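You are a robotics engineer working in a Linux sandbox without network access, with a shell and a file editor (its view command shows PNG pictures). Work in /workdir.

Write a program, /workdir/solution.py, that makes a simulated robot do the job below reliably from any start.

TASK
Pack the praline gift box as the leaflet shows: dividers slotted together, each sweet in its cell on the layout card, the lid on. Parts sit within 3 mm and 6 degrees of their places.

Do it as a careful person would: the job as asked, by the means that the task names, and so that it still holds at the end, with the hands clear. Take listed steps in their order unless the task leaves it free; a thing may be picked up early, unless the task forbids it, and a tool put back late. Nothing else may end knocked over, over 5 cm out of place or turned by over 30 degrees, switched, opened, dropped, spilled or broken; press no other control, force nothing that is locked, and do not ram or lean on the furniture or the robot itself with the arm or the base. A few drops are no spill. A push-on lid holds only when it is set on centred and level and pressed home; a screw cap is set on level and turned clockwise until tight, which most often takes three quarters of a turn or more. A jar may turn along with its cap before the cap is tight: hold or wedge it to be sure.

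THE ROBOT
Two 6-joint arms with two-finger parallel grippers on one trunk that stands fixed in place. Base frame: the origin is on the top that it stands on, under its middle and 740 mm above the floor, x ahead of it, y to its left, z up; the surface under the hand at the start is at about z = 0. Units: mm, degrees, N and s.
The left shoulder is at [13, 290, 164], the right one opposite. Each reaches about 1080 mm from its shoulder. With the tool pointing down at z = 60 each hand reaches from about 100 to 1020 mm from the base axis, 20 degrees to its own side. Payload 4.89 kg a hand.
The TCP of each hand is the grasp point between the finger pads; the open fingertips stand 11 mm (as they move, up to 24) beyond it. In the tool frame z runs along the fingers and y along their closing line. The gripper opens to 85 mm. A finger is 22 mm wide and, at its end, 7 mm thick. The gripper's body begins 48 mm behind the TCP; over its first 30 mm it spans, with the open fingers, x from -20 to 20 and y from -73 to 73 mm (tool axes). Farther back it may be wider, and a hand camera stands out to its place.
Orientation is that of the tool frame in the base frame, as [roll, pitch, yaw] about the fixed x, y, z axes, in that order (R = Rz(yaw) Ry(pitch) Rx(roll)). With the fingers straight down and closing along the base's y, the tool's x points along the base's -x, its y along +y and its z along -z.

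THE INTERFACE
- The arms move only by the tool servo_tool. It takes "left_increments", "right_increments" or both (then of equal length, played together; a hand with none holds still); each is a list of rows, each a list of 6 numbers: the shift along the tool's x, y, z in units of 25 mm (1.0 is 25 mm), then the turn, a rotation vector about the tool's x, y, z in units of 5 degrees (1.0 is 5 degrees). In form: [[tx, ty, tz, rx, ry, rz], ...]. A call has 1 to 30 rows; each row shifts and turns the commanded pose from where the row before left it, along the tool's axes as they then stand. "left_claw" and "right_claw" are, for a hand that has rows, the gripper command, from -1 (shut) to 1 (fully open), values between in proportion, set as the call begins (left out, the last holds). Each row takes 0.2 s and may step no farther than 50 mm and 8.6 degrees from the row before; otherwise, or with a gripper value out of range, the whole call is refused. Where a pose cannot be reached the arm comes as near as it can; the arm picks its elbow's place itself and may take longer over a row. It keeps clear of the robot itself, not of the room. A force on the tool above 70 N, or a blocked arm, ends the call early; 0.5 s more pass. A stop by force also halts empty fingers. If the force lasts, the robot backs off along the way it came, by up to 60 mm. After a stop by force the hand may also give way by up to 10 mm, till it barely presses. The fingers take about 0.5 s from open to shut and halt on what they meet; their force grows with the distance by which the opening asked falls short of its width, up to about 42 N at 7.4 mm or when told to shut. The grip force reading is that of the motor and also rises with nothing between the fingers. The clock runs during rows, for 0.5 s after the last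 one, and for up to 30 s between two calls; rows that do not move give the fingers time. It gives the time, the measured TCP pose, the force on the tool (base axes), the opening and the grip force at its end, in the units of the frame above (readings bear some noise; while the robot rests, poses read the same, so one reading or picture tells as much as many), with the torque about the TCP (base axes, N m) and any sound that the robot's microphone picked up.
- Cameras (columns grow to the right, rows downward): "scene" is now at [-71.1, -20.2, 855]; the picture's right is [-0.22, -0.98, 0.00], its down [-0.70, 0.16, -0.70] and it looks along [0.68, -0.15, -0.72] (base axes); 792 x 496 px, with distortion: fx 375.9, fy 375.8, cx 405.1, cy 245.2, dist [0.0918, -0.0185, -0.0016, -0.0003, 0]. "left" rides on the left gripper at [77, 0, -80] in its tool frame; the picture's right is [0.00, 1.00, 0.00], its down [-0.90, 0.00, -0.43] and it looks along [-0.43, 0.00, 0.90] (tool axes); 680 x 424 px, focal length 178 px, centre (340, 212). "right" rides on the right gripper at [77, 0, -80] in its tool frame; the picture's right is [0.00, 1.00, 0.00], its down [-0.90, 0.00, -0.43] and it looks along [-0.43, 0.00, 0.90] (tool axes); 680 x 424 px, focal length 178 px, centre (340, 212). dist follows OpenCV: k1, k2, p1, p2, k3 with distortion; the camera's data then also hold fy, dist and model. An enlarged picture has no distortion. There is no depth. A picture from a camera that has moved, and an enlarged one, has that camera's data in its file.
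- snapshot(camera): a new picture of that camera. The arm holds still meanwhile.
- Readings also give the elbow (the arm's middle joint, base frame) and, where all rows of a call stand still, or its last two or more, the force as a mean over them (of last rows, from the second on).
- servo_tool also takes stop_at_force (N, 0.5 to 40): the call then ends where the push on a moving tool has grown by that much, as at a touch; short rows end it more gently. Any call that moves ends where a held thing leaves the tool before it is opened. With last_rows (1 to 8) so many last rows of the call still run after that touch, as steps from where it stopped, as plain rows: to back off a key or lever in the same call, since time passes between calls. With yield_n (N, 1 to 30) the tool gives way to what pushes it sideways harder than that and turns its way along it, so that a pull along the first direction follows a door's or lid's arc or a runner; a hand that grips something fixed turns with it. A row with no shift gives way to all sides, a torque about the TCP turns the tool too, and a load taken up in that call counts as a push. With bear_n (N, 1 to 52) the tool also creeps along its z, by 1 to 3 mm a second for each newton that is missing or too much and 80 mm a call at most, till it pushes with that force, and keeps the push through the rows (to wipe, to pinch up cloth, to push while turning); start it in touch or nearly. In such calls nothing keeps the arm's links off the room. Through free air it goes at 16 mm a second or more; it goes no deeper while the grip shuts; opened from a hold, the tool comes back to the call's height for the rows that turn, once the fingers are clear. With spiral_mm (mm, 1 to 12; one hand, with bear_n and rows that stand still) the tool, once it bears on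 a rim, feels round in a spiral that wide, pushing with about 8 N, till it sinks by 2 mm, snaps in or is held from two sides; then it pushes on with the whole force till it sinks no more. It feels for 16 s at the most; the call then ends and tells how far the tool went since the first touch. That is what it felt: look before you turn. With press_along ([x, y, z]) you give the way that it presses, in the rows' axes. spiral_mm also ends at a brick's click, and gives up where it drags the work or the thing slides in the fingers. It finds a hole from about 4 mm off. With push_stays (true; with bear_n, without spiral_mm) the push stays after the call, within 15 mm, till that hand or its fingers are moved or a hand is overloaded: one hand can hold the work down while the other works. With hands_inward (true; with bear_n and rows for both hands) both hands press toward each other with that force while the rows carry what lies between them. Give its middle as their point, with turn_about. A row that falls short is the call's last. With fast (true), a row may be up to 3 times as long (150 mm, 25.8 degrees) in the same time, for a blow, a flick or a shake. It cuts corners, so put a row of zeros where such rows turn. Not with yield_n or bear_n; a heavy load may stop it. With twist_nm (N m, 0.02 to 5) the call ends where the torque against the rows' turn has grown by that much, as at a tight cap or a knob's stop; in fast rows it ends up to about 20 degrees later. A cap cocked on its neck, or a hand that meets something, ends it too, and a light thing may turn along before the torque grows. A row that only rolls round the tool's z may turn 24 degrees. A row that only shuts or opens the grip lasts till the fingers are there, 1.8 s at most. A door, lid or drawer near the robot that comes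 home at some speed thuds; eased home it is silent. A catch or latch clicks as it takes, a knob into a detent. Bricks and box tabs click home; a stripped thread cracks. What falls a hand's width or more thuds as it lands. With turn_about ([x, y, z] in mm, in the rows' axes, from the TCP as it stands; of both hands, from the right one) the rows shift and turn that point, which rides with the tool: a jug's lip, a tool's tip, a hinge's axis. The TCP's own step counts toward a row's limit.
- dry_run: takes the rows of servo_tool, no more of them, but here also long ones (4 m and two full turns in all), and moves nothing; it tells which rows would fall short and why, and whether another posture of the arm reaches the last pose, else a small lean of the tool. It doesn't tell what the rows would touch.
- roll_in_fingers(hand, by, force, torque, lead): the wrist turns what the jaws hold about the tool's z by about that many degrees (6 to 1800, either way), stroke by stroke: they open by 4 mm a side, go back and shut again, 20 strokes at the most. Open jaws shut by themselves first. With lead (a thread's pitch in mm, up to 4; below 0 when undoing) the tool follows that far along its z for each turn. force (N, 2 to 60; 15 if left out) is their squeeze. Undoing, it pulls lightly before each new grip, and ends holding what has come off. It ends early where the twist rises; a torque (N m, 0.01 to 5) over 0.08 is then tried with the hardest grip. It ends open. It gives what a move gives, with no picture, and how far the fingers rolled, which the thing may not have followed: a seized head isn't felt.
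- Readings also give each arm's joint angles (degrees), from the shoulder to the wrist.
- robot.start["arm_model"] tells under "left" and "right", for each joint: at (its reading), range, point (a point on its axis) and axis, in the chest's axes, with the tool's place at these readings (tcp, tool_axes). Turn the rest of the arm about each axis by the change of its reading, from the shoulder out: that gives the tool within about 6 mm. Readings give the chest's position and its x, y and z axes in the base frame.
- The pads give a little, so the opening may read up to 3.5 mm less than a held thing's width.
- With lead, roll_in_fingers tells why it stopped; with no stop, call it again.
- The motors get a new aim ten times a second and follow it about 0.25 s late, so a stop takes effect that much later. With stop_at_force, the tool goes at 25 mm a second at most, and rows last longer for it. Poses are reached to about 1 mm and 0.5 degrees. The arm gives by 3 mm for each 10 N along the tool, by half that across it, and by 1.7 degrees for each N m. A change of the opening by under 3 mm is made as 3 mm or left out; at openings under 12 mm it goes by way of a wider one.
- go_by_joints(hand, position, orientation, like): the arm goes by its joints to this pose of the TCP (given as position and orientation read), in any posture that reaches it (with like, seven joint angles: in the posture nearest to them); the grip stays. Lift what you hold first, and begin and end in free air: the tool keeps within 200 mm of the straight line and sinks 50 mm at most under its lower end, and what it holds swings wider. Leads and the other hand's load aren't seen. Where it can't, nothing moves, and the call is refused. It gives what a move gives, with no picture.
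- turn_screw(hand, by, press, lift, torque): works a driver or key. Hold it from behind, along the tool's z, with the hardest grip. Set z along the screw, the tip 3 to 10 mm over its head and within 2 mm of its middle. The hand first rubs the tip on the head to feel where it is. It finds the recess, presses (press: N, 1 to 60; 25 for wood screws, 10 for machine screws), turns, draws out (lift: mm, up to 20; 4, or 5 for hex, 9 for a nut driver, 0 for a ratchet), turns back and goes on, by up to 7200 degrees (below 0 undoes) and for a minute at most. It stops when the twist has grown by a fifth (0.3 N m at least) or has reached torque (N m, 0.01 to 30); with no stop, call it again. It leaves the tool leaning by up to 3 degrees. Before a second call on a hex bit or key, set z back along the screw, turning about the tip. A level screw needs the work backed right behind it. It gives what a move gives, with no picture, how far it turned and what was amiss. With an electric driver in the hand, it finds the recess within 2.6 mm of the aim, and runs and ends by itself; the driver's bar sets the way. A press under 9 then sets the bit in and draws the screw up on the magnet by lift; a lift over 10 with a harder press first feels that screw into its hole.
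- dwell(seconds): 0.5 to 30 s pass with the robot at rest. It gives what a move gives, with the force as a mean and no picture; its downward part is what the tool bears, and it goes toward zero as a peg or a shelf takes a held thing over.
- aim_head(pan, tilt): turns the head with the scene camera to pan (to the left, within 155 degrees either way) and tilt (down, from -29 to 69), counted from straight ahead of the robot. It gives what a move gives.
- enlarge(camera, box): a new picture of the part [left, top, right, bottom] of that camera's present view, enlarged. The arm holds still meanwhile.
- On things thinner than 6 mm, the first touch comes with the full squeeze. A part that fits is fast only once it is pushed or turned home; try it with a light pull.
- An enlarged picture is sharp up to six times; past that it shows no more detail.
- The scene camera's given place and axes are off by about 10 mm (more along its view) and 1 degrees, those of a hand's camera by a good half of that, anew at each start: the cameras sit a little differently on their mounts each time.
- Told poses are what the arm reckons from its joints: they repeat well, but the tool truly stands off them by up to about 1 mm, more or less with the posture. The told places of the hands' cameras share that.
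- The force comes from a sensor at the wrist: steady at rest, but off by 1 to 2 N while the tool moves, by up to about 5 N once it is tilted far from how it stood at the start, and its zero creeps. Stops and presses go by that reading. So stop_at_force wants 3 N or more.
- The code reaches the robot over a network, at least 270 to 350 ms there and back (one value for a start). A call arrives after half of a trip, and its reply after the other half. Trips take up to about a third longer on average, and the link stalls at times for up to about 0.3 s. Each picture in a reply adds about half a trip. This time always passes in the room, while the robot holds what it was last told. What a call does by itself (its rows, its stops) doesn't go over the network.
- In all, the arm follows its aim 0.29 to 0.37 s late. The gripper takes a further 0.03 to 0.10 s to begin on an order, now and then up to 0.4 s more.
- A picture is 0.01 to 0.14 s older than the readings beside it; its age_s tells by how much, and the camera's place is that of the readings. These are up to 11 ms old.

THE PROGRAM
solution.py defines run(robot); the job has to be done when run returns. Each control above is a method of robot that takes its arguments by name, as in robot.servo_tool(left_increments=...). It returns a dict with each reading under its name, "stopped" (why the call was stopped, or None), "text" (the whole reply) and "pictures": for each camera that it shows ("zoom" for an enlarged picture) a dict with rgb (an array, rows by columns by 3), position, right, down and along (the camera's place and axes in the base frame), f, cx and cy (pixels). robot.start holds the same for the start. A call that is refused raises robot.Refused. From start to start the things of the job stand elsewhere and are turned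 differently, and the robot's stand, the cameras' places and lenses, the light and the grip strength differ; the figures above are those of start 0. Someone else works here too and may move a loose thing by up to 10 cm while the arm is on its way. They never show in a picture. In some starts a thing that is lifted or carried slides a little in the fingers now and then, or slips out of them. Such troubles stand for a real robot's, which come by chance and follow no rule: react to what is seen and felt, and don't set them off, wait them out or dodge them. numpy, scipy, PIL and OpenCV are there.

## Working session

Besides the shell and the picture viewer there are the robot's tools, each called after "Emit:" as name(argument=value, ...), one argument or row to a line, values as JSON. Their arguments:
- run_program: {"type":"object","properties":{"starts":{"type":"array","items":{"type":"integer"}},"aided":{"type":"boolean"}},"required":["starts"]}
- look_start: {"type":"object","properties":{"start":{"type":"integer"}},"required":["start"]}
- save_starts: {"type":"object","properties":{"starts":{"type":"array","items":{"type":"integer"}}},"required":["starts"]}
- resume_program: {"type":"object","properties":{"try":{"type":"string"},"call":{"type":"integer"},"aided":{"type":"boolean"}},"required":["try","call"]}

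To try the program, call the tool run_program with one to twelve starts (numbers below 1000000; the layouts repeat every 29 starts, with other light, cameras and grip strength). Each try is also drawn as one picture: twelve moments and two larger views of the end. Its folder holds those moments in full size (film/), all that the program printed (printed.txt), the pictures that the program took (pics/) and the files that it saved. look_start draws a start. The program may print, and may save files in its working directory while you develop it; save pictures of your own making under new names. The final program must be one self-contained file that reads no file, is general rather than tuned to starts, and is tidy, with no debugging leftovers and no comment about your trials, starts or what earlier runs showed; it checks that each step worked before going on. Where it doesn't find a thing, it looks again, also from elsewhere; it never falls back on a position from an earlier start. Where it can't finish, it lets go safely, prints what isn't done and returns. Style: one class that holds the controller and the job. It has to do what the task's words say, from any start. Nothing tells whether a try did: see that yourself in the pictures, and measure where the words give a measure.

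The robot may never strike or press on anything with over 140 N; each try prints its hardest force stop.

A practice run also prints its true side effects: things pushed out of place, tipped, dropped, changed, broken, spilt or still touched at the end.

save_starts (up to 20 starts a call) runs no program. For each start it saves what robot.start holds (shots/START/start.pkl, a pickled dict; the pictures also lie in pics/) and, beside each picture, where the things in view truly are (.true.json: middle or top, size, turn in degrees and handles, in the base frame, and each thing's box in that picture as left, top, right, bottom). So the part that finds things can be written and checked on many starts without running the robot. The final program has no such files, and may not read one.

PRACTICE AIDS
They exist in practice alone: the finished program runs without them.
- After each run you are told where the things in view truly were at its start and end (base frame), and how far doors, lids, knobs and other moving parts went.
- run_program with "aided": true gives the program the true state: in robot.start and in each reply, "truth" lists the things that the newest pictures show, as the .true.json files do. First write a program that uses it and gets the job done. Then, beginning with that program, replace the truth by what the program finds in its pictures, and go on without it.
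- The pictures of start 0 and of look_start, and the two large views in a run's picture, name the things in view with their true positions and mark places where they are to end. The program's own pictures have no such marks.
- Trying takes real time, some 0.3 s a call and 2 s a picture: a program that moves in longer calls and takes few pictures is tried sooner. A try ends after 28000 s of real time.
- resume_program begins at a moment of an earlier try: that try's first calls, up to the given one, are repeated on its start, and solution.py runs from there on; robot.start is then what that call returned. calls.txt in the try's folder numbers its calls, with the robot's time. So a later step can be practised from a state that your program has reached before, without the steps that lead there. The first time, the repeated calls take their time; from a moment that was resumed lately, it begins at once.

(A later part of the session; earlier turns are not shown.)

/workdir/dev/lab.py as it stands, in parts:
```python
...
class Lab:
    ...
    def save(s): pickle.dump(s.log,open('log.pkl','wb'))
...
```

```bash
cd /workdir; sed -n 1,470p src/d_job.py
```

```text
# ---------------------------------------------------------------- the job

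ROW_UNITS = np.array([25, 25, 25, 5, 5, 5])
ROOM = 25               # what the arm should keep from everything
LEAST_ROOM = 6          # and what it must
ABOVE_ALL = 300         # a height that clears the leaflet and the card wherever they stand
LOOKOUT = 400
SWEET_SQUEEZE = 4.2     # how far under a sweet's width the fingers are asked to shut
FIRM_PUSH = 13
EDGE_GRIP = 16          # the opening asked for to hold a divider by its long edges
CELL_GAP = 25           # the widest opening with which the fingers fit into a cell
UPRIGHT = 12            # up to this slant a thing counts as standing
TRIES = 16
UNCALIBRATED = (16, 16, 12, 3)      # how far off in x, y, z and yaw the box may seem before calibration


class Trouble(Exception):
    """A step that didn't work."""


class Packer:
    """Finds the parts, packs them in the leaflet's order and checks each step."""

    def __init__(self, robot):
        self.robot, self.state = robot, robot.start
        self.hand = self.aim = self.held = None
        self.mount = np.eye(4)      # from the camera's told pose to its true one
        self.bias = np.eye(4)       # from the tool's pose as it reads to the pose that goes with the camera's
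        self.table, self.asked_gap = 0, FULL_GAP
        self.idle_arm = np.zeros((0, 3))
        self.random = np.random.default_rng(0)
        self.mat, self.board, self.rack = the_mat(), the_board(), the_rack()
        self.box, self.lid = the_box(), the_lid()
        self.leaflet, self.card, self.bar, self.pralines = the_leaflet(), the_card(), the_bar(), the_pralines()
        self.dividers = [divider(True, flat(0, y, FLOOR)) for y in GUIDES]
        self.dividers += [divider(False, flat(x, SHORT_MIDDLE, FLOOR, 90)) for x in CROSSINGS]
        self.bar.place = flat(0, BAR_ROW, FLOOR)
        self.to_pack = [*self.dividers, *self.pralines, self.bar, self.lid]
        self.packed = []

    # ------------------------------------------------------------ what is known

    def known(self, *but):
        things = [self.mat, self.board, self.rack, self.box, self.leaflet, self.card, *self.to_pack]
        return [thing for thing in things if thing.pose is not None and thing not in but]

    def boxed(self, thing):
        return (abs(apply(inv(self.box.pose), thing.pose[:3, 3])[:2]) < 60).all()

    def contents(self, thing):
        """What lies in the thing, which is nothing unless it is the box."""
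        loose = [other for other in self.known(self.held, self.lid) if other in self.to_pack]
        return [other for other in loose if thing is self.box and self.boxed(other)]

    def bodies(self, *but):
        return [(thing.looks, self.pose() @ thing.in_hand if thing is self.held else thing.pose)
                for thing in self.known(*but)]

    def points(self, things):
        return np.vstack([np.zeros((0, 3))] + [apply(thing.pose, thing.body) for thing in things])

    def obstacles(self, *but):
        """Points on the other arm, and on the things that stand high enough to meet this one."""
        tall = [thing for thing in self.known(self.held, *but) if self.points([thing])[:, 2].max() > 45]
        return np.vstack([self.points(tall), self.idle_arm])

    def everything(self, *but):
        """Points on all that a hand may meet when it leans close over the table."""
        return np.vstack([self.points(self.known(*but)), self.idle_arm])

    def relief_without(self, thing, centre, reach):
        return relief(self.bodies(thing), centre, reach, self.table)

    def goal(self, thing):
        """The thing's place in the box, the way round that takes the least turning."""
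        place = self.box.pose @ thing.place
        turned = yaw_of(thing.pose) - yaw_of(place)
        return place @ flat(0, 0, 0, turned - (wrap(turned, thing.symmetry) if thing.symmetry else 0))

    # ------------------------------------------------------------ moving

    def use(self, hand):
        self.hand = hand
        self.aim = self.pose()

    def reading(self, name):
        return self.state[f'{self.hand}_{name}']

    def pose(self):
        rotation = Rotation.from_euler('xyz', self.reading('orientation'), degrees=True)
        return frame(self.reading('position'), rotation.as_matrix()) @ self.bias

    def follow(self, poses, gap=None, **options):
        """Leads the tool through the poses, and tells why it stopped short if it did."""
        rows = [(offset(a, b) / ROW_UNITS).tolist() for a, b in zip([self.aim, *poses], poses)]
        if gap is not None:
            self.asked_gap = gap
            options[f'{self.hand}_claw'] = float(np.clip(2 * gap / FULL_GAP - 1, -1, 1))
        for first in range(0, len(rows), 30):
            batch = rows[first:first + 30]
            self.state = self.robot.servo_tool(**{f'{self.hand}_increments': batch}, **options)
            reached = poses[first + len(batch) - 1]
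            error = offset(reached, self.pose())
            if self.state['stopped'] or abs(error).max() > 6:
                self.aim = self.pose()
                return self.state['stopped'] or 'the arm fell short'
            self.aim = reached @ twist(0.4 * error)
        return None

    def move(self, poses, **options):
        stopped = self.follow(poses, **options)
        if stopped:
            raise Trouble(stopped)

    def go(self, goal, pace=40, **options):
        self.move(sweep(self.hand, self.aim, goal, pace), **options)

    def rise(self, height, pace=20):
        self.go(raised(self.aim, height), pace)

    def withdraw(self):
        """Draws the hand up from the work; after a press it may come less far than asked."""
        self.follow(sweep(self.hand, self.aim, raised(self.aim, 30), 10))

    def lower(self, depth, pace, force=5):
        """Goes straight down by the depth, or until the tool touches; tells how far it came."""
        start = self.pose()[2, 3]
        self.follow(sweep(self.hand, self.aim, raised(self.aim, -depth), pace), stop_at_force=force)
        return start - self.pose()[2, 3]

    def grip(self, gap):
        self.follow([self.aim] * 3, gap)

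    def settle(self, goal, tolerance):
        """Brings the tool to the goal more closely than one move does, by coming back to it until it is there."""
        self.go(goal, 15)
        for attempt in range(40):
            if (abs(offset(goal, self.pose())) < np.array(tolerance) * (1 + attempt / 40)).all():
                return
            aside = raised(goal, 6) @ twist(self.random.uniform(-1, 1, 6) * [4, 4, 1, 1.5, 1.5, 1.5])
            self.move([aside, aside, goal])

    def underside(self, pose):
        """The height of the lowest point of the fingers and of what they hold."""
        lowest = apply(pose @ self.held.in_hand, self.held.body)[:, 2].min() if self.held else np.inf
        return min(lowest, fingertips(pose))

    def headroom(self, poses):
        """The height that the fingers and what they hold need, to pass over everything along the poses."""
        if self.leaflet.pose is None or self.card.pose is None:
            return ABOVE_ALL
        width = 15 + max(self.reading('finger_gap') / 2 + 20, self.held.radius + 10 if self.held else 0)
        tips = np.array(poses)[:, :2] @ [0, 0, FINGERTIP, 1]
        points = self.points(self.known(self.held))
        return points[KDTree(tips).query(points[:, :2])[0] < width, 2].max(initial=20) + 14

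    def way_to(self, goal):
        """The lowest way to the goal on which the arm stays clear, and the room that it leaves."""
        obstacles, best = self.obstacles(), None
        wanted = min(ROOM, *clearance(self.hand, [self.aim, goal], obstacles)) - 3
        least = self.headroom([self.aim, *sweep(self.hand, self.aim, goal, 15)])
        for extra in (0, 40, 90, 150, 240):
            ends = [raised(pose, max(0, least + extra - self.underside(pose))) for pose in (self.aim, goal)]
            stops = [self.aim, *ends, goal]
            poses = [pose for start, end in zip(stops, stops[1:]) if abs(offset(start, end)).max() > 0.01
                     for pose in sweep(self.hand, start, end, 25 if self.held else 45)] or [goal]
            way = Bag(poses=poses, room=clearance(self.hand, poses, obstacles).min())
            if best is None or way.room > best.room:
                best = way
            if way.room >= wanted:
                break
        return best

    def travel(self, goal, gap=None):
        way = self.way_to(goal)
        if way.room < 0:
            raise Trouble('the arm has no clear way')
        self.move(way.poses, gap=gap)

    # ------------------------------------------------------------ looking

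    def picture(self, points, margin):
        """A picture from the hand camera, enlarged to the points and a margin round them."""
        whole = view_of(self.robot.start['pictures'][self.hand])
        corners = points + margin * np.array(list(product((-1, 1), (-1, 1), (0,))))[:, None]
        pixels = project(whole, corners, self.pose() @ CAMERA @ self.mount)
        low, high = pixels.min((0, 1)).clip(0, whole.size), pixels.max((0, 1)).clip(0, whole.size)
        half = np.maximum(high - low, whole.size / 6) / 2
        middle = ((low + high) / 2).clip(half, whole.size - half)
        box = np.r_[middle - half, middle + half].astype(int).tolist()
        return self.robot.enlarge(camera=self.hand, box=box)['pictures']['zoom']

    def look(self, points, margin=10):
        """A view of the points; from here on the tool's pose is counted from where the camera was."""
        view = view_of(self.picture(points, margin), self.mount)
        change = inv(self.pose()) @ view.told @ inv(CAMERA)
        self.bias, self.aim = self.bias @ change, self.aim @ change
        view.fingers = [(gripper(self.reading('finger_gap')), self.pose())]
        return view

    def stand_over(self, point, distance, yaw=None, tilt=0, gap=None):
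        """Brings the camera to this distance from the point, as near to the given yaw and tilt as is clear."""
        yaw = yaw_of(self.aim) if yaw is None else yaw
        eye = (CAMERA @ self.mount)[:3, 3]
        options = np.array(list(product(range(-180, 180, 15), range(-50, 51, 10), (1, 0.85))))
        poses = np.array([flat(*point, yaw + spin) @ POINT_DOWN @ frame(rotation=turn([0, lean, 0]))
                          @ frame(-eye - share * distance * UP) for spin, lean, share in options])
        room = clearance(self.hand, poses, self.obstacles())
        costs = abs(options - [0, tilt, 1]) @ [0.2, 1.5, 100] + 5 * (ROOM - room).clip(0)
        for k in np.argsort(costs)[:200]:
            if room[k] > LEAST_ROOM and self.underside(poses[k]) >= self.headroom([poses[k]]):
                way = self.way_to(poses[k])
                if way.room > 0:
                    return self.move(way.poses, gap=gap)
        raise Trouble('there is no clear place to look from')

    # ------------------------------------------------------------ finding and measuring

    def candidates(self, view, thing, centre, reach, count):
        centre = np.r_[centre[:2], self.table + thing.foot]
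        if thing is self.box:
            return search_rim(view, thing, centre, reach, self.bodies(thing, *self.contents(thing)))
        rivals = self.known(thing, self.mat, self.board, self.rack, self.box) if thing in self.to_pack else ()
        return search(view, thing, centre, reach, self.points(rivals), self.bodies(thing), count)

    def recognise(self, view, thing, centre):
        """Notes the thing's pose if the view shows it close to the centre; the box keeps its way round."""
        found = self.candidates(view, thing, centre, 4 * thing.step, 3)[0]
        if found.sure:
            turned = yaw_of(thing.pose) - yaw_of(found.pose) if thing is self.box and thing.pose is not None else 0
            self.shift(thing, found.pose @ flat(0, 0, 0, 180 * round(turned / 180)))
            thing.seen_in = view
        return found.sure

    def spot(self, view, thing, centre, reach):
        """Searches the view for the thing, and checks the likeliest places in enlarged pictures."""
        return any(self.recognise(self.look(apply(found.pose, thing.body), 20), thing, found.pose[:3, 3])
                   for found in self.candidates(view, thing, centre, reach, 8)[:3] if found.likeness > thing.sure - 0.2)

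    def find(self, things, centre, reach, distance):
        """Searches for the things round the centre, from one standpoint after another."""
        missing = list(things)
        facing = yaw_of(self.box.pose if self.box.pose is not None else self.mat.pose) - 90
        for x, y, spin in ((0, 0, 0), (0, 0, 180), (0, 1, 0), (0, -1, 0), (0, 1, 180), (0, -1, 180),
                           (1, 0, 90), (-1, 0, -90), (0, 2.5, 30), (0, -2.5, -30)):
            point = apply(flat(*centre[:2], 0, facing), np.array([x, y, 0]) * min(reach, 200))
            try:
                self.stand_over(point, distance, facing + spin, gap=None if self.held else FULL_GAP)
            except Trouble:
                continue
            view = self.look(point[None], reach + 30)
            missing = [thing for thing in missing if not self.spot(view, thing, point, reach)]
            if not missing:
                return
        raise Trouble('could not find the ' + ', the '.join(thing.name for thing in missing))

    def measure(self, thing, views, reach=12):
        """Fits the thing's pose, within reach of where it was, to the views, and tells whether they bear it out.

        One view tells its place; two tell its height as well, and the slant of all but a sweet.
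        """
        moves, spans = [X, Y] + [YAW] * (thing.period > 1), reach and spans_of(thing, reach)
        if len(views) > 1:
            moves += [Z] if thing.soft else [PITCH, Z, ROLL]
        method = triangulate if len(views) > 1 else fit
        yaws = (0, 90) if thing is self.lid and len(views) > 1 else (0,)
        result = max((method(views, thing.parts, thing.pose @ flat(0, 0, 0, yaw), np.array(moves), spans,
                             self.bodies(thing), thing.ground) for yaw in yaws), key=lambda result: result.support)
        seen = result.support > (BORNE_OUT if reach else 0.3)
        if seen:
            self.shift(thing, result.pose)
        return seen

    def shift(self, thing, pose):
        """Notes a thing's new pose; what is in the box goes along with it."""
        for content in self.contents(thing):
            content.pose = pose @ inv(thing.pose) @ content.pose
        thing.pose = pose

    def inspect(self, thing, spin=0):
        """Views of the thing: one from straight above, or one from either side of it."""
        views = []
        yaw = yaw_of(self.aim) + wrap(yaw_of(thing.pose) - yaw_of(self.aim), thing.period)
        for aside in thing.standpoints:
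            self.stand_over(apply(flat(*thing.pose[:3, 3], yaw), (0, aside, thing.height / 2)),
                            160 + 0.7 * thing.radius, yaw + spin, gap=None if self.held else 50)
            views.append(self.look(self.points([self.box if self.boxed(thing) else thing]), 20))
        return views

    def tour(self, point, reach):
        """Views of what lies within reach of the point, from as many of four sides as are clear."""
        views, yaw = [], yaw_of(self.aim)
        for spin, aside in ((0, -110), (0, 110), (90, 110), (90, -110)):
            try:
                self.stand_over(apply(flat(*point, yaw + spin), (0, aside, 0)), 170, yaw + spin, gap=FULL_GAP)
            except Trouble:
                continue
            views.append(self.look(point[None], reach))
        return views

    def find_fallen(self, thing):
        """Searches for a thing that may lie anyhow, round where it was last and then farther out."""
        last, others = np.r_[apply(thing.pose, thing.patches.middle)[:2], self.table + 10], self.bodies(thing)
        height = self.relief_without(thing, last, 400)
        toward_box = bearing(self.box.pose[:3, 3] - last)
        for distance, heading in [(0, 0), *product([190], (0, 60, -60, 120, -120, 180))]:
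            point = apply(flat(*last, toward_box + heading), (distance, 0, 0))
            for reach, margin in ((120, 0), (12, thing.radius)):
                views = self.tour(point, reach + margin)
                found = search_anyhow(views, thing, point, reach, others, height) if len(views) > 1 else None
                if not found or found.likeness < 0.08:
                    break
                point = apply(found.pose, thing.patches.middle)
            else:
                found = way_round(views, thing, found.pose, others, height)
                if found.support > 0.4:
                    thing.pose = level(found.pose) if thing.soft and slant(found.pose) < 6 else found.pose
                    return views
        return None

    def locate(self, thing):
        """Measures the thing, and searches for it if it is no longer where it was."""
        if thing.fallen:
            views = self.find_fallen(thing)
            if views is None:
                self.find([thing], self.box.pose[:3, 3], 420, 380)
                thing.fallen = False
            elif slant(thing.pose) > 6 or not self.boxed(thing):
                return views
        for attempt in range(4):
            views = self.inspect(thing, 60 * attempt)
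            if thing in self.contents(self.box) and not self.measure(self.box, views[:1], 3):
                self.locate(self.box)
                continue
            seen = attempt or self.boxed(thing) or any(self.recognise(view, thing, thing.pose[:3, 3]) for view in views)
            if seen and self.measure(thing, views):
                return views
            self.find([thing], thing.pose[:3, 3], 130, 300)
        raise Trouble(f'could not measure the {thing.name}')

    def face(self, thing, views, yaws, spans=None):
        """Turns a thing's pose by that one of the yaws at which the views show its key parts."""
        supports = np.zeros(len(yaws))
        for (k, yaw), view in product(enumerate(yaws), views):
            pose = thing.pose @ flat(0, 0, 0, yaw)
            if spans:
                pose = fit([view], thing.parts, pose, np.array([X, Y, Z, YAW]), spans, (), thing.ground).pose
            supports[k] += fit([view], thing.key, pose, np.array([X, Y]), None, [(thing.parts, pose)], GOLD).support
        thing.pose = thing.pose @ flat(0, 0, 0, yaws[supports.argmax()])
        return supports

    def find_mat(self):
        """Searches all cameras' pictures for the mat, with the hands high up at one lookout after another."""
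        for hand in SIDES:
            self.use(hand)
            self.rise(max(LOOKOUT - self.underside(self.aim), 0), 45)
        for x, y in ((520, 330), (420, 520), (560, 140), (300, 300)):
            found = []
            for hand, side in SIDES.items():
                self.use(hand)
                self.travel(hold(x, -side * y, LOOKOUT, 180), FULL_GAP)
            for camera in (*SIDES, 'scene'):
                view = view_of(self.robot.snapshot(camera=camera)['pictures'][camera])
                found += search(view, self.mat, np.array([550., 0, 0]), 700)
            best = max(found, key=lambda candidate: candidate.likeness)
            if best.likeness > self.mat.sure:
                self.mat.pose = best.pose
                return
        raise Trouble('could not find the mat')

    def choose_hand(self):
        """The hand on the mat's side does the job, and the other waits out of its way."""
        worker, idle = sorted(SIDES, key=lambda hand: norm(shoulder(hand) - self.mat.pose[:3, 3]))
        self.use(idle)
        self.travel(hold(420, -560 * SIDES[idle], LOOKOUT, 180))
        self.idle_arm = upper_arm(idle, self.pose())
        self.use(worker)

    def calibrate(self):
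        """Finds how the hand camera truly sits, from views of the box from several sides."""
        box, views = self.box, []
        ahead = bearing(box.pose[:3, 3] - shoulder(self.hand))
        for aside, spin, tilt, distance in ((0, 90, 0, 200), (90, 180, 0, 190), (-90, 180, 0, 190),
                                            (0, 180, 20, 260), (0, 270, 0, 190), (0, 215, -20, 200)):
            self.stand_over(apply(box.pose, (aside, 0, 10)), distance, ahead + spin, tilt, FULL_GAP)
            views.append(self.look(self.points([box]), 16))
        self.face(box, views[:1], (0, 90, 180, 270), UNCALIBRATED)
        for spans in (UNCALIBRATED, (2, 2)):
            outlines = []
            for view in views:
                view.pose = view.told @ self.mount
                rough = fit([view], box.parts, box.pose, np.array([X, Y, Z, YAW]), spans, (), box.ground)
                outlines += fit([view], box.parts, rough.pose, np.eye(6), None, (), box.ground).outlines
            weights = np.concatenate([edges.weight for edges in outlines])
            for scale in (20, 2, 0.4):
                x = solve(lambda x: np.concatenate([
                    misfit(edges, box.pose @ twist(x[6:]), edges.view.told @ self.mount @ twist(x[:6]))
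                    for edges in outlines]), weights, 12, scale)
                self.mount, box.pose = self.mount @ twist(x[:6]), box.pose @ twist(x[6:])
        for view in views:
            view.pose = view.told @ self.mount
        box.pose = level(box.pose)
        self.table = box.pose[2, 3] - MAT_TOP
        return all(self.measure(box, [view], 0) for view in views[::-1])

    def read_card(self):
        """Gives each praline the cell in which the card shows its colour, and sorts them row by row."""
        discs = apply(self.card.pose @ SHEET, DISCS)
        for spin in (-90, 90, -45, 45, 0):
            self.stand_over(apply(self.card.pose, (0, -140, 0)), 340, yaw_of(self.card.pose) - 90 + spin)
            view = self.look(discs, 25)
            if in_sight(view, discs, self.bodies(self.card)).all():
                break
        else:
            raise Trouble('could not read the layout card')
        seen = sample(cv2.blur(view.shades, (15, 15)), project(view, discs)[None])[0]
        printed = shades([LAYOUT[praline.name] for praline in self.pralines])
        costs = norm((seen - seen.mean(0))[:, None] - (printed - printed.mean(0)), axis=2)
        self.pralines = [self.pralines[k] for k in linear_sum_assignment(costs)[1]]
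        for praline, cell in zip(self.pralines, CELLS):
            praline.place = flat(*cell, FLOOR)
        self.to_pack = [*self.dividers, *self.pralines, self.bar, self.lid]

    def measure_surfaces(self):
        """Measures the mat, the rack and the board, which lies under the sweets and in line with the mat."""
        sweets = self.points([*self.pralines, self.bar])
        self.board.pose = flat(*np.mean([sweets.min(0), sweets.max(0)], 0)[:2], self.table, yaw_of(self.mat.pose))
        for surface in (self.board, self.mat, self.rack):
            for spin in (-90, 90, 0):
                self.stand_over(surface.pose[:3, 3], 300, yaw_of(self.box.pose) + spin)
                if self.measure(surface, [self.look(self.points([surface]), 50)], 45):
                    break

    def survey(self):
        self.find_mat()
        self.choose_hand()
        self.find([self.box], self.mat.pose[:3, 3], 110, 420)
        view = self.look(self.points([self.box]), 25)
        self.measure(self.box, [view])
        self.face(self.box, [view], (0, 90, 180, 270), UNCALIBRATED)
        middle = self.box.pose[:3, 3]
        self.find([self.card, self.leaflet], middle, 600, 420)
        for _ in range(3):
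            if self.calibrate():
                break
            self.mount = np.eye(4)
            self.find([self.box], middle, 130, 300)
        else:
            raise Trouble('could not calibrate the hand camera')
        self.mat.pose[2, 3] = self.table
        for thing in (self.card, self.leaflet):
            thing.seen_in.pose = thing.seen_in.told @ self.mount
            if not self.recognise(thing.seen_in, thing, thing.pose[:3, 3]):
                self.find([thing], middle, 560, 380)
        self.find([self.mat, self.rack, self.lid], middle, 560, 380)
        brightest = self.pralines[:3]
        self.find(brightest, middle, 340, 380)
        among_sweets = np.median([praline.pose[:3, 3] for praline in brightest], axis=0)
        self.read_card()
        for praline in brightest:
            praline.pose = None
        self.find([*self.pralines, self.bar], among_sweets, 150, 280)
        self.measure_surfaces()
        self.find(self.dividers, self.rack.pose[:3, 3], 90, 240)

    # ------------------------------------------------------------ picking and placing

    def opening(self, thing):
```

```bash
cd /workdir; sed -n 1,135p src/c_models.py; ls runs/070_start211 runs/070_start211/pics | head -60; cat runs/070_start211/printed.txt
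```

```text
# ---------------------------------------------------------------- the things of the job

MARBLE, PAPER, CREAM, SHADED = (.53, .51, .49), (.53, .54, .56), (.73, .68, .59), (.52, .48, .41)
TAN, ORANGE, GOLD, FOIL = (.65, .57, .45), (.58, .34, .2), (.68, .55, .27), (.44, .33, .09)
WINE, SLATE, BROWN, DARK = (.26, .14, .19), (.23, .23, .24), (.37, .25, .18), (.18, .13, .11)
PINK, GREEN, BLUE, LETTERS = (.7, .36, .44), (.44, .53, .27), (.28, .34, .59), (.42, .42, .44)
INK = 0.72      # how bright a printed colour is against the real one

MAT_TOP, BOARD_TOP, RACK_SLOT, RACK_TOP = 2, 3, 5, 12   # over the table
FLOOR, DIVIDER_TOP = 4, 24                              # over the box's foot
GUIDES, CROSSINGS = (18, -24), (-21, 21)                # where long and short dividers stand in the box
LID_HALF, LID_TOP = np.array([68.35, 65.35]), 33
LID_TRAIL = 130                                         # the less, the faster a pulled lid swings round
SHORT_MIDDLE, BAR_ROW = 13.5, -43.6
CELLS = [(x, y) for y in (39, -3) for x in (-42, 0, 42)]
SHEET = frame(rotation=turn([60, 0, 0]))                # the leaflet and the card lean back
DISCS = [(x, y, 1) for y in (148, 87) for x in (-66.7, 0, 66.7)]
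LAYOUT = {'dark praline': DARK, 'white praline': CREAM, 'raspberry praline': PINK,
          'pistachio praline': GREEN, 'foiled praline': GOLD, 'blueberry praline': BLUE}
DOME = [(11.3, 0), (13, 2), (13.5, 9), (13.5, 13), (12.8, 17), (11, 21), (8, 23.6), (3, 25)]
DRUM = [(12.2, 0), (13.5, 1.4), (13.5, 22.6), (12.2, 24)]


class Thing(Bag):
    __eq__ = object.__eq__


def thing_of(name, parts, ground, period, step, foot=0, margin=6, trim=(), marks=(), sure=0.72, key=None,
             standpoints=(0,), leans=range(-20, 21, 10), soft=False, **more):
    """A thing not yet found, which looks alike every period degrees and is searched for on a grid of this step.

    The edges of its parts are measured; its trim has no sharp shape and only helps to recognise it.
    Its key parts tell which way round it stands.
    """
    looks = [*parts, *trim]
    rims = [np.linspace(start, end, int(norm(end - start) / 10) + 2)
            for part in looks for start, end in part.edges if norm(end - start) > 15]
    body = np.vstack([*rims, skin(looks, ground, 0, 120)[0]])
    return Thing(name=name, parts=parts, looks=looks, key=key, ground=ground, period=period, step=step, foot=foot,
                 marks=np.vstack([marks_of(looks, ground, margin), *marks]), sure=sure, pose=None, fallen=False,
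                 tries=0, standpoints=standpoints, leans=leans, soft=soft, patches=surface(looks),
                 core=surface(parts[:1] if soft else parts).points,
                 body=body, radius=norm(body[:, :2], axis=1).max(), height=body[:, 2].max(), **more)


def grips_of(thing):
    """The ways to hold a thing, as rows of x, height, yaw and lean, and as tool poses in its frame."""
    options = np.array([(*grip, lean) for grip in thing.grips for lean in thing.leans])
    return options, np.array([hold(x, 0, *more) for x, *more in options])


def edge_grip(thing, along=0, aside=0, yaw=0):
    """The tool pose with the fingertips beside the long edges of a divider that lies flat, level with its underside."""
    downward = frame(rotation=turn([90 * np.sign(thing.pose[2, 1]), 0, 0]))
    return thing.pose @ frame(thing.patches.middle + (along, 0, aside)) @ downward @ flat(0, 0, 1 - FINGERTIP, yaw)


def closing_axes(thing):
    """The directions in a thing's frame along which the fingers may squeeze it, each with its width that way."""
    across = [(turn([0, 0, yaw])[:, 1], thing.width) for yaw in sorted({yaw for _, _, yaw in thing.grips})]
    return across + [(side * UP, np.ptp(thing.core[:, 2])) for side in (-1, 1) if thing.soft and not thing.domed]


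def bite(thing, in_hand, margin=0):
    """The share of a thing that lies between the pads, and by how much it is narrower there than at its widest."""
    x, y, z = apply(in_hand, thing.core).T
    between = (abs(x) < PAD_HALF_WIDTH - margin) & (z < FINGERTIP - margin)
    return Bag(share=between.mean(), narrowing=np.ptp(y) - (np.ptp(y[between]) if between.any() else 0))


def pinched_width(thing, in_hand, width):
    """The width at which the pads meet a thing; off its widest that is unsure, and is taken on the narrow side."""
    narrowing = bite(thing, in_hand).narrowing
    return width - narrowing - min(narrowing, 1)


def stances(thing, in_hand):
    """Tool poses in which the held thing stands on the origin, ranked by how much is left to do to get it upright.

    A divider that is upside down is stood aslant, so that it falls flat.
    """
    axis = in_hand[:3, 2 if abs(in_hand[1, 2]) < 0.7 else 0]
    found = []
    for lean in wrap(bearing([-axis[2], axis[0]]) + np.arange(0, 360, 90)):
        tool = hold(0, 0, 0, 0, np.clip(lean, *LEANS))
        x, y, z = (tool @ in_hand)[2, :3]
        rank, askew = 1 - z + 0.5 * abs(y), abs(lean - np.clip(lean, *LEANS))
        if not thing.soft and z < -0.5:
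            tool = frame(rotation=turn([25, 0, 0])) @ tool
        points = apply(tool @ in_hand, thing.core)
        if askew <= 15 and (abs(x) < 0.5 or thing.radius < 20 or thing.soft and askew == 0):
            foot = np.r_[points[:, :2].mean(0), points[:, 2].min()]
            found.append(Bag(rank=rank + askew / 100, tool=frame(-foot) @ tool))
    return sorted(found, key=lambda stance: stance.rank)


def rounded(length, width, top, radius, colour):
    corners = [(sx * (length / 2 - radius + radius * inset * np.cos(a)),
                sy * (width / 2 - radius + radius * inset * np.sin(a)), z)
               for sx, sy, a in product((-1, 1), (-1, 1), np.radians([0, 45, 90]))
               for inset, rise in ((0.1, 0), (0.7, 0.3 * radius), (1, radius)) for z in (rise, top - rise)]
    return solid(corners, colour)


def bead(colour):
    return lathe([(4.9, 23.5), (4.8, 24.4), (4, 25.4), (2.2, 26)], colour, 10)


def ring(radius, top, colour, inner_colour):
    return [lathe([(r, top - 0.6), (r, top + 0.01 * k)], tint, 16)
            for k, (r, tint) in enumerate([(radius, colour), (radius - 1.5, inner_colour)])]


def the_mat():
    parts = [slab(219, 198, MAT_TOP - 0.1, ORANGE), slab(199, 178, MAT_TOP, TAN)]
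    return thing_of('mat', parts, MARBLE, 180, 5, margin=12, sure=0.5)


def the_box():
    parts = [slab(138, 132, FLOOR - 0.1, WINE), slab(127, 121, FLOOR, SHADED, 2)]
    guides = []
    for side in (-1, 1):
        parts += [block((-65, 65), (59 * side, 62 * side), (2, 18), CREAM),
                  block((62 * side, 65 * side), (-60, 60), (2, 18), CREAM)]
        guides += [block((58 * side, 63 * side), (y + 1.4 * k, y + 4.4 * k), (2, 17), GOLD)
                   for y in GUIDES for k in (-1, 1)]
    return thing_of('box', parts + guides, TAN, 180, 3, MAT_TOP, sure=0.5, key=guides, standpoints=(-45, 45),
                    rim=np.array([63.5, 60.5, 18]))


def the_rack():
    return thing_of('rack', [slab(145, 170, RACK_TOP, SLATE)], MARBLE, 180, 5, margin=12)

runs/070_start211:
calls.txt
film
film.png
pics
printed.txt
solution.py

runs/070_start211/pics:
000_left.json
000_left.png
000_right.json
000_right.png
000_scene.json
000_scene.png
006_left.json
006_left.png
007_right.json
007_right.png
009_scene.json
009_scene.png
013_zoom.json
013_zoom.png
014_zoom.json
014_zoom.png
015_zoom.json
015_zoom.png
018_zoom.json
018_zoom.png
019_zoom.json
019_zoom.png
020_zoom.json
020_zoom.png
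024_zoom.json
024_zoom.png
026_zoom.json
026_zoom.png
029_zoom.json
029_zoom.png
031_zoom.json
031_zoom.png
034_zoom.json
034_zoom.png
036_zoom.json
036_zoom.png
039_zoom.json
039_zoom.png
040_zoom.json
040_zoom.png
041_zoom.json
041_zoom.png
042_zoom.json
042_zoom.png
045_zoom.json
045_zoom.png
046_zoom.json
046_zoom.png
047_zoom.json
047_zoom.png
049_zoom.json
Trying again: stopped in row 7 (right hand): the held thing left the tool; the commanded pose is now the measured one.
The box is packed and its lid is on.
```

```bash
cd /workdir; sed -n 76,345p src/b_vision.py; head -45 runs/070_start211/calls.txt | cut -c1-160; cat runs/070_start211/pics/024_zoom.json; cat dev/ends070.txt; cat dev/chk.py
```

```text
EXPOSURE = 1.45     # brings the models' colours up to a picture whose bright parts are 1


def tones(rgb):
    """Brightness and two colour ratios; edges are measured in these."""
    r, g, b = np.moveaxis(np.asarray(rgb, np.float32), -1, 0)
    grey = (r + g + b) / 3
    return np.stack([grey, 0.6 * (r - g) / (grey + 0.06), 0.6 * ((r + g) / 2 - b) / (grey + 0.06)], -1)


def shades(rgb):
    """Logarithmic brightness and colour, whose differences don't change with exposure or colour cast."""
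    r, g, b = np.moveaxis(np.log(np.asarray(rgb, np.float32) + 0.07), -1, 0)
    return np.stack([(r + g + b) / 3, 1.5 * (r - g), 1.3 * ((r + g) / 2 - b)], -1)


def view_of(picture, mount=np.eye(4)):
    axes = Rotation.from_matrix(np.c_[picture['right'], picture['down'], picture['along']])
    told = frame(picture['position'], axes.as_matrix())
    rgb = cv2.GaussianBlur(picture['rgb'].astype(np.float32), (0, 0), 0.7)
    return Bag(told=told, pose=told @ mount, fingers=[], size=np.array(rgb.shape[1::-1]),
               tones=tones(rgb / np.percentile(rgb.mean(-1), 85)), shades=shades(rgb / 255),
               focal=np.array([picture['f'], picture.get('fy', picture['f'])]),
               centre=np.array([picture['cx'], picture['cy']]) - 0.5, distortion=picture.get('dist'))


def project(view, points, pose=None):
    local = apply(inv(view.pose if pose is None else pose), points)
    x, y = np.moveaxis(local[..., :2] / np.maximum(local[..., 2:], 1e-3), -1, 0)
    if view.distortion is not None:
        k1, k2, p1, p2, k3 = view.distortion
        r = np.minimum(x * x + y * y, 3)
        gain = 1 + r * (k1 + r * (k2 + r * k3))
        x, y = x * gain + 2 * p1 * x * y + p2 * (r + 2 * x * x), y * gain + 2 * p2 * x * y + p1 * (r + 2 * y * y)
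    return np.stack([x, y], -1) * view.focal + view.centre


def inside(view, pixels):
    return ((pixels > 2) & (pixels < view.size - 3)).all(-1)


def sample(image, pixels):
    """The image's values at a two-dimensional array of pixels."""
    return cv2.remap(image, pixels.astype(np.float32), None, cv2.INTER_LINEAR, borderMode=cv2.BORDER_REPLICATE)


# ---------------------------------------------------------------- finding a thing by its colours

def marks_of(parts, ground, margin, count=140):
    """Points of every colour that a thing and the ground round it show from above; rare colours get a fair share."""
    points, colours = skin(parts, ground, margin)
    _, hues, areas = np.unique(unit(colours).round(3), axis=0, return_inverse=True, return_counts=True)
    shares = (count * areas ** 0.4 / (areas ** 0.4).sum()).astype(int)
    return np.vstack([points[hues.ravel() == hue][:share] for hue, share in enumerate(shares)])


def expected_shades(thing, pose, eye, bodies):
    """What the eye should see of the bodies at the thing's marks, blurred by the step of the search."""
    jitter = np.array(list(product((-0.7, 0, 0.7), (-0.7, 0, 0.7), (0,)))) * thing.step
    rays = apply(pose, thing.marks + jitter[:, None]).reshape(-1, 3) - eye
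    return shades(cast(eye, rays, bodies, thing.ground).lit).reshape(len(jitter), -1, 3).mean(0)


def blurred_shades(view, thing, point):
    pixels_per_step = thing.step * view.focal[0] / norm(point - view.pose[:3, 3])
    return cv2.GaussianBlur(view.shades, (0, 0), 0.5 * pixels_per_step)


def scan(view, thing, centre, reach, yaws):
    """How well the thing's look from above agrees with the view, for each yaw and each place of a grid."""
    step, image = thing.step, blurred_shades(view, thing, centre)
    half, border = int(np.ceil(reach / step)), int(norm(thing.marks[:, :2], axis=1).max() / step) + 1
    axis = np.arange(-half - border, half + border + 1) * step
    grid = centre + np.stack(np.meshgrid(axis, axis, 0, indexing='ij'), -1)[:, :, 0]
    heights, backdrop, layers = np.round(thing.marks[:, 2] / step) * step, np.median(image, axis=(0, 1)), {}
    for height in set(heights):
        shown = in_sight(view, grid.reshape(-1, 3) + height * UP, ()).reshape(len(axis), -1, 1)
        layer = (sample(image, project(view, grid + height * UP)) - backdrop) * shown
        layers[height] = np.stack([*np.moveaxis(layer, -1, 0), dot(layer, layer)])
    expected = expected_shades(thing, np.eye(4), 1e5 * UP, [(thing.looks, np.eye(4))])
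    span, scores = 2 * half + 1, []
    expected -= expected.mean(0)
    for yaw in yaws:
        cells = np.round(apply(flat(0, 0, 0, yaw), thing.marks)[:, :2] / step).astype(int) + border
        sums, agreed = np.zeros((4, span, span), np.float32), np.zeros((3, span, span), np.float32)
        for (i, j), height, shade in zip(cells, heights, expected):
            seen = layers[height][:, i:i + span, j:j + span]
            sums += seen
            agreed += seen[:3] * shade[:, None, None]
        spread = sums[3] - (sums[:3] ** 2).sum(0) / len(cells)
        scores.append(2 * agreed.sum(0) / (spread + (expected ** 2).sum()))
    return np.array(scores), grid[border:-border, border:-border]


def in_sight(view, points, others):
    eye = view.pose[:3, 3]
    return (cast(eye, points - eye, [*others, *view.fingers], UNKNOWN).depth > 1) & inside(view, project(view, points))


def compare(view, thing, pose, others=()):
    """The pose near the given one at which the thing looks most like the view, and that likeness, up to 1."""
    eye, shown = view.pose[:3, 3], in_sight(view, apply(pose, thing.marks) + 8 * UP, others)
    if shown.mean() < 0.3:
        return Bag(pose=pose, likeness=0)
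    image = blurred_shades(view, thing, pose[:3, 3])
    for size in (1, 0.5, 0.25):
        without = expected_shades(thing, pose, eye, others)[shown]
        expected = expected_shades(thing, pose, eye, [(thing.looks, pose), *others])[shown] - without
        shifts = np.linspace(-2, 2, 5) * size * thing.step
        yaws = np.degrees(shifts / thing.radius) if thing.period > 1 else [0]
        poses = [pose @ flat(x, y, 0, yaw) for x, y, yaw in product(shifts, shifts, yaws)]
        seen = sample(image, project(view, np.array([apply(near, thing.marks[shown]) for near in poses]))) - without
        seen, expected = seen - seen.mean(1, keepdims=True), expected - expected.mean(0)
        scores = 2 * (seen * expected).sum((1, 2)) / (seen ** 2 + expected ** 2 + 1e-4).sum((1, 2))
        pose = poses[scores.argmax()]
    return Bag(pose=pose, likeness=scores.max() * min(1, 0.2 + shown.mean()))


# ---------------------------------------------------------------- measuring a thing by its edges

def outline(view, parts, pose, others, ground, spacing=2.):
    """Points on the edges that a thing should show in the view, with the change of tone across each.

    That change is given twice, as what lies behind the edge may be lit or in shadow.
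    """
    eye = view.pose[:3, 3]
    local_eye, points, directions = apply(inv(pose), eye), [], []
    for part in parts:
        facing = (part.planes[:, :3] @ local_eye + part.planes[:, 3] > 0)[part.sides]
        normals = part.planes[part.sides, :3]
        crease = facing.all(1) & (dot(normals[:, 0], normals[:, 1]) < 0.75)
        for start, end in part.edges[(facing[:, 0] != facing[:, 1]) | crease]:
            count = int(np.clip(round(norm(end - start) / spacing), 3 if len(part.edges) <= 12 else 1, 40))
            points.append(start + (np.arange(count)[:, None] + 0.5) / count * (end - start))
            directions.append(np.tile(unit(end - start), (count, 1)))
    points, directions = np.vstack(points), np.vstack(directions) @ pose[:3, :3].T
    world = apply(pose, points)
    aside = 0.25 * unit(np.cross(world - eye, directions))
    bodies = [(parts, pose), *others, *view.fingers]
    a, b = (cast(eye, world + s * aside - eye, bodies, ground) for s in (1, -1))
    pixels = project(view, world)
    along = project(view, world + 0.1 * directions) - pixels
    normal = unit(along[:, ::-1] * [1, -1])
    across = dot(project(view, world + aside) - pixels, normal)
    behind = np.where(a.depth > b.depth, 1, 0)[:, None]
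    contrast = np.stack([tones(EXPOSURE * a.lit * light ** behind) - tones(EXPOSURE * b.lit * light ** (1 - behind))
                         for light in (1, 0.5)], 2)
    unhidden = (1 - np.maximum(a.depth, b.depth)) * norm(world - eye, axis=1) < 1
    strength = norm(contrast, axis=1, keepdims=True)
    keep = inside(view, pixels) & unhidden & (strength[:, 0, 0] > 0.08) & (norm(along, axis=1) > 0.1 * abs(across))
    return Bag(view=view, points=points[keep], pixels=pixels[keep], contrast=(contrast / strength.clip(0.1))[keep],
               normal=(normal * np.sign(across)[:, None])[keep], scale=abs(across[keep]) / 0.25)


def responses(edges, reach, steps):
    """Pixel offsets across each edge point, and how strongly the expected change of tone shows there."""
    offsets = np.linspace(-reach, reach, steps) * edges.scale[:, None]
    normal = edges.normal[:, None]
    pixels = edges.pixels[:, None] + offsets[..., None] * normal
    across = normal * np.maximum(0.8, offsets[:, 1] - offsets[:, 0])[:, None, None]
    along = normal[..., ::-1] * [1, -1] * np.minimum(0.5 * edges.scale, 2.5)[:, None, None]
    change = sum(s * sample(edges.view.tones, pixels + k * along + s * across) for k in (-1, 0, 1) for s in (1, -1))
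    return offsets, (change / 3 @ edges.contrast).max(2) * inside(edges.view, pixels)


def match(edges, reach):
    """Notes for each edge point where the picture shows it, and how clearly."""
    offsets, response = responses(edges, reach + 0.3, 41)
    middle = response[:, 1:-1]
    peaks = middle * ((middle >= response[:, :-2]) & (middle > response[:, 2:]))
    nearness = np.exp(-0.5 * (offsets[:, 1:-1] / edges.scale[:, None] / reach) ** 2)
    rows, best = np.arange(len(peaks)), (peaks * nearness).argmax(1)
    a, b, c = (response[rows, best + k] for k in range(3))
    fraction = np.clip((a - c) / np.minimum(2 * (a - 2 * b + c), -1e-6), -0.5, 0.5)
    shift = offsets[rows, best + 1] + fraction * (offsets[:, 1] - offsets[:, 0])
    edges.found = edges.pixels + shift[:, None] * edges.normal
    edges.weight = np.clip((peaks[rows, best] - 0.015) / 0.06, 0, 1)
    return edges


def misfit(edges, pose, camera=None):
    """By how many mm the thing's edges at this pose miss those that were matched."""
    return dot(project(edges.view, apply(pose, edges.points), camera) - edges.found, edges.normal) / edges.scale


def vote(edges, pose, moves, spans, grain=0.8):
    """The pose, within the spans of the given moves, at which most edge points meet an edge of the picture."""
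    edges.found = edges.pixels
    slopes = np.stack([misfit(edges, pose @ twist(0.01 * move)) / 0.01 for move in moves], 1)
    strides = grain / np.maximum(np.percentile(abs(slopes), 90, axis=0), 0.05)
    axes = [np.linspace(-span, span, 2 * int(np.ceil(span / stride)) + 1) for span, stride in zip(spans, strides)]
    grid = np.stack(np.meshgrid(*axes), -1).reshape(-1, len(axes)).astype(np.float32)
    reach = (abs(slopes) @ spans).max() + grain
    steps = 2 * int(2 * reach / grain) + 1
    support = cv2.dilate(np.tanh(responses(edges, reach, steps)[1] / 0.12).astype(np.float32), np.ones((1, 2)))
    score = np.zeros(len(grid), np.float32)
    for slope, row in zip((slopes * (steps - 1) / 2 / reach).astype(np.float32), support):
        score += row[(grid @ slope + (steps + 1) / 2).astype(np.int32).clip(0, steps - 1)]
    return pose @ twist(grid[score.argmax()] @ moves)


def solve(residuals, weights, count, scale, rounds=4):
    """Least squares in which residuals far beyond the scale count for little."""
    x = np.zeros(count)
    for _ in range(rounds):
        r = residuals(x)
        slopes = np.stack([(residuals(x + 0.01 * e) - r) / 0.01 for e in np.eye(count)], 1)
        w = weights / (1 + (r / scale) ** 2) ** 2
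        x -= np.linalg.solve(slopes.T @ (slopes * w[:, None]) + 0.01 * np.eye(count), slopes.T @ (w * r) + 0.01 * x)
    return x


def borne_out(edges, pose):
    """Which of the edge points the picture shows where they should be."""
    return (edges.weight > 0.3) & (abs(misfit(edges, pose)) < 0.3 + 0.7 / edges.scale)


def support_of(edges, pose, moves):
    """The share of the edges that the picture shows, of those across the thing or those along it, whichever is less."""
    error, shown = misfit(edges, pose), borne_out(edges, pose)
    telling = [(misfit(edges, pose @ twist(move)) - error) ** 2 for move in moves if move[:2].any()]
    return min(shown @ weights / (weights.sum() + 1) for weights in telling)


def adjust(outlines, pose, moves, scale):
    """The pose, reached by the given moves, that brings the edges closest to where they were matched."""
    weights = np.concatenate([edges.weight for edges in outlines])
    steps = solve(lambda x: np.concatenate([misfit(edges, pose @ twist(x @ moves)) for edges in outlines]),
                  weights, len(moves), scale)
    return pose @ twist(steps @ moves)


def fit(views, parts, pose, moves, spans, others, ground):
    """Fits a thing's edges to the views by the given moves, after a vote over the spans of the first ones."""
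    if spans:
        edges = outline(views[0], parts, pose, others, ground, 3.)
        if len(edges.points) > 8:
            pose = vote(edges, pose, moves[:len(spans)], np.array(spans, float))
    for reach in (1.2, 0.8, 0.5):
        outlines = [outline(view, parts, pose, others, ground) for view in views]
        outlines = [edges for edges in outlines if len(edges.points) >= 8]
        if len(outlines) < min(len(views), 2):
            return Bag(pose=pose, support=0, outlines=[])
        pose = adjust([match(edges, reach) for edges in outlines], pose, moves, reach)
    return Bag(pose=pose, support=np.mean([support_of(edges, pose, moves) for edges in outlines]), outlines=outlines)


def triangulate(views, parts, pose, moves, spans, others, ground):
    """Fits a thing that may stand at any height and slant: to each view by itself, and then to all."""
    singles = [fit([view], parts, pose, moves[:5], spans, others, ground) for view in views]
    outlines = [edges for single in singles for edges in single.outlines]
    if len(outlines) < len(views):
        return Bag(pose=pose, support=0)
    for scale in (20, 2):
        pose = adjust(outlines, pose, moves, scale)
    return fit(views, parts, pose, moves, None, others, ground)


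# ---------------------------------------------------------------- searching by colours and edges

BORNE_OUT = 0.45        # the share of a thing's edges that has to show


def spans_of(thing, reach):
    """How far in x, y and, unless it is round, in yaw a thing is looked for."""
    return (reach, reach, 3 + 20 * reach / thing.radius)[:3 if thing.period > 1 else 2]


def examine(view, thing, pose, others):
1 1.9 s servo_tool
2 3.5 s servo_tool
3 6.1 s servo_tool
4 8.7 s servo_tool
5 9.0 s snapshot
6 11.3 s snapshot
7 13.7 s snapshot
8 18.6 s servo_tool
9 23.8 s servo_tool
10 24.2 s enlarge
11 25.7 s enlarge
12 26.8 s enlarge
13 30.9 s servo_tool
14 31.2 s enlarge
15 34.7 s enlarge
16 41.0 s enlarge
17 49.0 s servo_tool
18 49.3 s enlarge
19 52.9 s servo_tool
20 53.3 s enlarge
21 55.4 s servo_tool
22 55.8 s enlarge
23 59.0 s servo_tool
24 59.4 s enlarge
25 62.0 s servo_tool
26 62.3 s enlarge
27 65.5 s servo_tool
28 65.9 s enlarge
29 77.7 s servo_tool
30 78.1 s enlarge
31 80.3 s enlarge
32 82.4 s enlarge
33 85.2 s enlarge
34 87.0 s servo_tool
35 87.4 s enlarge
36 88.8 s enlarge
37 90.5 s enlarge
38 92.2 s enlarge
39 95.6 s servo_tool
40 96.0 s enlarge
41 101.2 s servo_tool
42 101.5 s enlarge
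43 102.6 s enlarge
44 104.1 s enlarge
45 105.4 s enlarge
{"position": [745.7, -206.7, 212.8], "right": [0.9545, 0.298, -0.0031], "down": [0.2702, -0.8608, 0.4312], "along": [0.1259, -0.4125, -0.9022], "f": 343.2, "cx": 319.8, "cy": 408.6, "age_s": 0.049}210 752 -206 90 | 734 -206 90 | 739 -227 -180 | 776 -206 90 | 738 -186 -180 | 713 -248 | 714 -207 91 | 714 -164 | 755 -248 | 755 -206 | 755 -164 93 | 797 -206 90 | 752 -207 90
211 759 -203 86 | 777 -204 86 | 774 -183 -3 | 735 -201 86 | 771 -224 -3 | 800 -164 | 798 -205 86 | 795 -247 | 759 -161 | 755 -202 | 753 -244 83 | 716 -200 86 | 759 -203 86
212 743 387 142 | 732 373 142 | 751 363 -127 | 758 406 142 | 718 389 -127 | 753 330 | 720 356 143 | 687 381 | 779 364 | 744 389 | 711 414 145 | 769 421 142 | 744 387 143
213 363 113 -91 | 339 113 -91 | 376 92 -1 | 380 113 -91 | 377 134 -1 | 402 154 | 401 113 -91 | 401 71 | 361 155 | 359 114 | 359 70 -93 | 319 114 -91 | 363 114 -91
214 756 -188 92 | 738 -189 92 | 744 -209 -178 | 781 -187 92 | 742 -168 -178 | 719 -232 | 718 -190 92 | 715 -148 | 761 -230 | 759 -188 | 758 -146 90 | 800 -187 92 | 756 -189 92
215 746 -216 86 | 729 -215 86 | 731 -237 176 | 770 -218 86 | 735 -195 176 | 705 -256 | 708 -214 86 | 709 -171 | 747 -258 | 750 -217 | 752 -174 83 | 790 -219 86 | 747 -216 86
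216 760 -198 95 | 742 -199 95 | 749 -220 -175 | 784 -195 95 | 745 -178 -175 | 726 -242 | 722 -202 95 | 718 -159 | 768 -239 | 764 -197 | 759 -156 92 | 803 -193 95 | 760 -198 95
217 735 405 129 | 754 420 129 | 738 381 -141 | 721 394 129 | 711 413 -141 | 732 348 | 705 380 128 | 678 413 | 764 374 | 737 407 | 711 439 133 | 770 433 129 | 735 406 129
218 746 -214 95 | 728 -215 95 | 734 -236 -175 | 770 -211 95 | 731 -194 -175 | 712 -259 | 708 -217 96 | 704 -175 | 753 -255 | 748 -213 | 745 -172 93 | 790 -210 95 | 746 -213 95
219 754 373 132 | 740 361 132 | 758 348 -138 | 772 389 132 | 729 380 -138 | 752 316 | 726 348 131 | 697 379 | 784 344 | 756 375 | 728 407 128 | 786 401 132 | 754 373 132
220 739 392 133 | 726 380 134 | 743 368 -136 | 756 409 134 | 714 398 -136 | 740 336 | 711 365 133 | 682 396 | 769 363 | 740 394 | 712 425 136 | 770 423 134 | 739 392 133
221 744 400 141 | 732 386 141 | 752 376 -129 | 759 418 141 | 719 402 -129 | 752 343 | 719 369 141 | 687 396 | 778 375 | 746 402 | 713 428 144 | 770 434 141 | 743 400 141
"""rows: start box(x y yaw) | long | short | long | short | dark | white | rasp | pist | foiled | blue | bar | lid"""
import sys,numpy as np
L=[(0,18,0,180),(0,-24,0,180)]; S=[(-21,13.5,90,360),(21,13.5,90,360)]
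P=list(zip('long short long short dark white rasp pist foiled blue bar lid'.split(),[L,S,L,S,[(-42,39)],[(0,39,0,90)],[(42,39)],[(-42,-3)],[(0,-3)],[(42,-3,0,45)],[(0,-43.6,0,180)],[(0,0,0,180)]]))
for line in open(sys.argv[1]):
    c=[np.array(p.split(),float) for p in line.split('|')]; n,bx,by,a=c[0]; co,si=np.cos(np.radians(a)),np.sin(np.radians(a)); out=[]
    for (name,o),p in zip(P,c[1:]):
        u=np.array([[co,si],[-si,co]])@(p[:2]-[bx,by]); q=min(o,key=lambda q:np.hypot(*(u-q[:2])))
        out.append((np.hypot(*(u-q[:2])),abs((p[2]-a-q[2]+q[3]/2)%q[3]-q[3]/2) if len(p)>2 else 0,name))
    w,r=max(out),max(out,key=lambda o:o[1]); print(int(n),'worst %.1f mm (%s), %.0f deg (%s)'%(w[0],w[2],r[1],r[2]))
```

```bash
cd /workdir/dev; cat > z1.py <<'E'
from PIL import Image
import glob,sys
fs=sorted(glob.glob('/workdir/runs/070_start211/pics/*zoom.png'))[:12]
ims=[Image.open(f).convert('RGB') for f in fs]
W=Image.new('RGB',(4*480,3*330))
for k,im in enumerate(ims):
    im.thumbnail((480,330)); W.paste(im,((k%4)*480,(k//4)*330))
W.save('a.png'); print([f[-12:] for f in fs])
E
python3 z1.py; sed -n 345,390p ../src/b_vision.py
```

```text
['013_zoom.png', '014_zoom.png', '015_zoom.png', '018_zoom.png', '019_zoom.png', '020_zoom.png', '024_zoom.png', '026_zoom.png', '029_zoom.png', '031_zoom.png', '034_zoom.png', '036_zoom.png']
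def examine(view, thing, pose, others):
    """The thing's best pose near the given one; it is sure if its colours and its edges together bear it out."""
    found, spans = compare(view, thing, pose, others), spans_of(thing, 12)
    edges = Bag(pose=found.pose, support=0)
    if found.likeness > thing.sure - 0.2:
        edges = fit([view], thing.parts, found.pose, np.array([X, Y, YAW][:len(spans)]), spans, others, thing.ground)
    worth = found.likeness + edges.support
    return Bag(pose=edges.pose if edges.support > BORNE_OUT else found.pose, likeness=found.likeness, worth=worth,
               sure=found.likeness > thing.sure and worth > thing.sure + 0.55)


def search(view, thing, centre, reach, taken=(), others=(), count=8):
    """The thing's likeliest poses within reach of the centre, away from the points that other things take."""
    stride = np.degrees(2 * thing.step / thing.radius)
    yaws = np.linspace(0, thing.period, int(np.ceil(thing.period / stride)), endpoint=False)
    scores, grid = scan(view, thing, centre, reach, yaws)
    if len(taken):
        scores[:, KDTree(taken[:, :2]).query(grid[..., :2])[0] < 10] = -1
    found = []
    while len(found) < (count if any(each.sure for each in found) else 5 * count):
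        k, i, j = np.unravel_index(scores.argmax(), scores.shape)
        found.append(examine(view, thing, flat(*grid[i, j], yaws[k]), others))
        alike = (abs(wrap(yaws - yaws[k], thing.period)) < 3 * stride) | (found[-1].likeness == 0)
        scores[alike[:, None, None] & (norm(grid - grid[i, j], axis=2) < 6 * thing.step)] = -1
    return sorted(found, key=lambda each: -each.worth)


def search_rim(view, box, centre, reach, others):
    """The box's likeliest poses, found by its bright rim, which shows whatever lies in the box or shades it."""
    pitch, found = 1.5, []
    half = np.round(box.rim[:2] / pitch).astype(int)
    axis = np.arange(-reach - box.radius, reach + box.radius, pitch)
    grid = np.stack(np.meshgrid(axis, axis, 0, indexing='ij'), -1)[:, :, 0]
    for yaw in range(0, 180, 2):
        plane, score = flat(*centre, yaw), 0
        light = sample(view.shades, project(view, apply(plane, grid + box.rim[2] * UP)))[..., 0]
        for k in (0, 1):
            ridge = light - np.maximum(np.roll(light, 2, k), np.roll(light, -2, k))
            sides = uniform_filter1d(ridge.clip(0, 0.08), 2 * half[1 - k], 1 - k).clip(0) ** 0.5
            score = score + np.roll(sides, half[k], k) + np.roll(sides, -half[k], k)
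        found.append(Bag(score=score.max(), pose=plane @ frame(grid.reshape(-1, 3)[score.argmax()])))
    fits = [fit([view], box.parts, candidate.pose, np.array([X, Y, Z, YAW]), (3, 3, 8, 3), others, box.ground)
            for candidate in sorted(found, key=lambda candidate: -candidate.score)[:4]]
    return [Bag(pose=flat(*each.pose[:2, 3], centre[2], yaw_of(each.pose)), likeness=each.support,
                sure=each.support > box.sure) for each in sorted(fits, key=lambda each: -each.support)]
```

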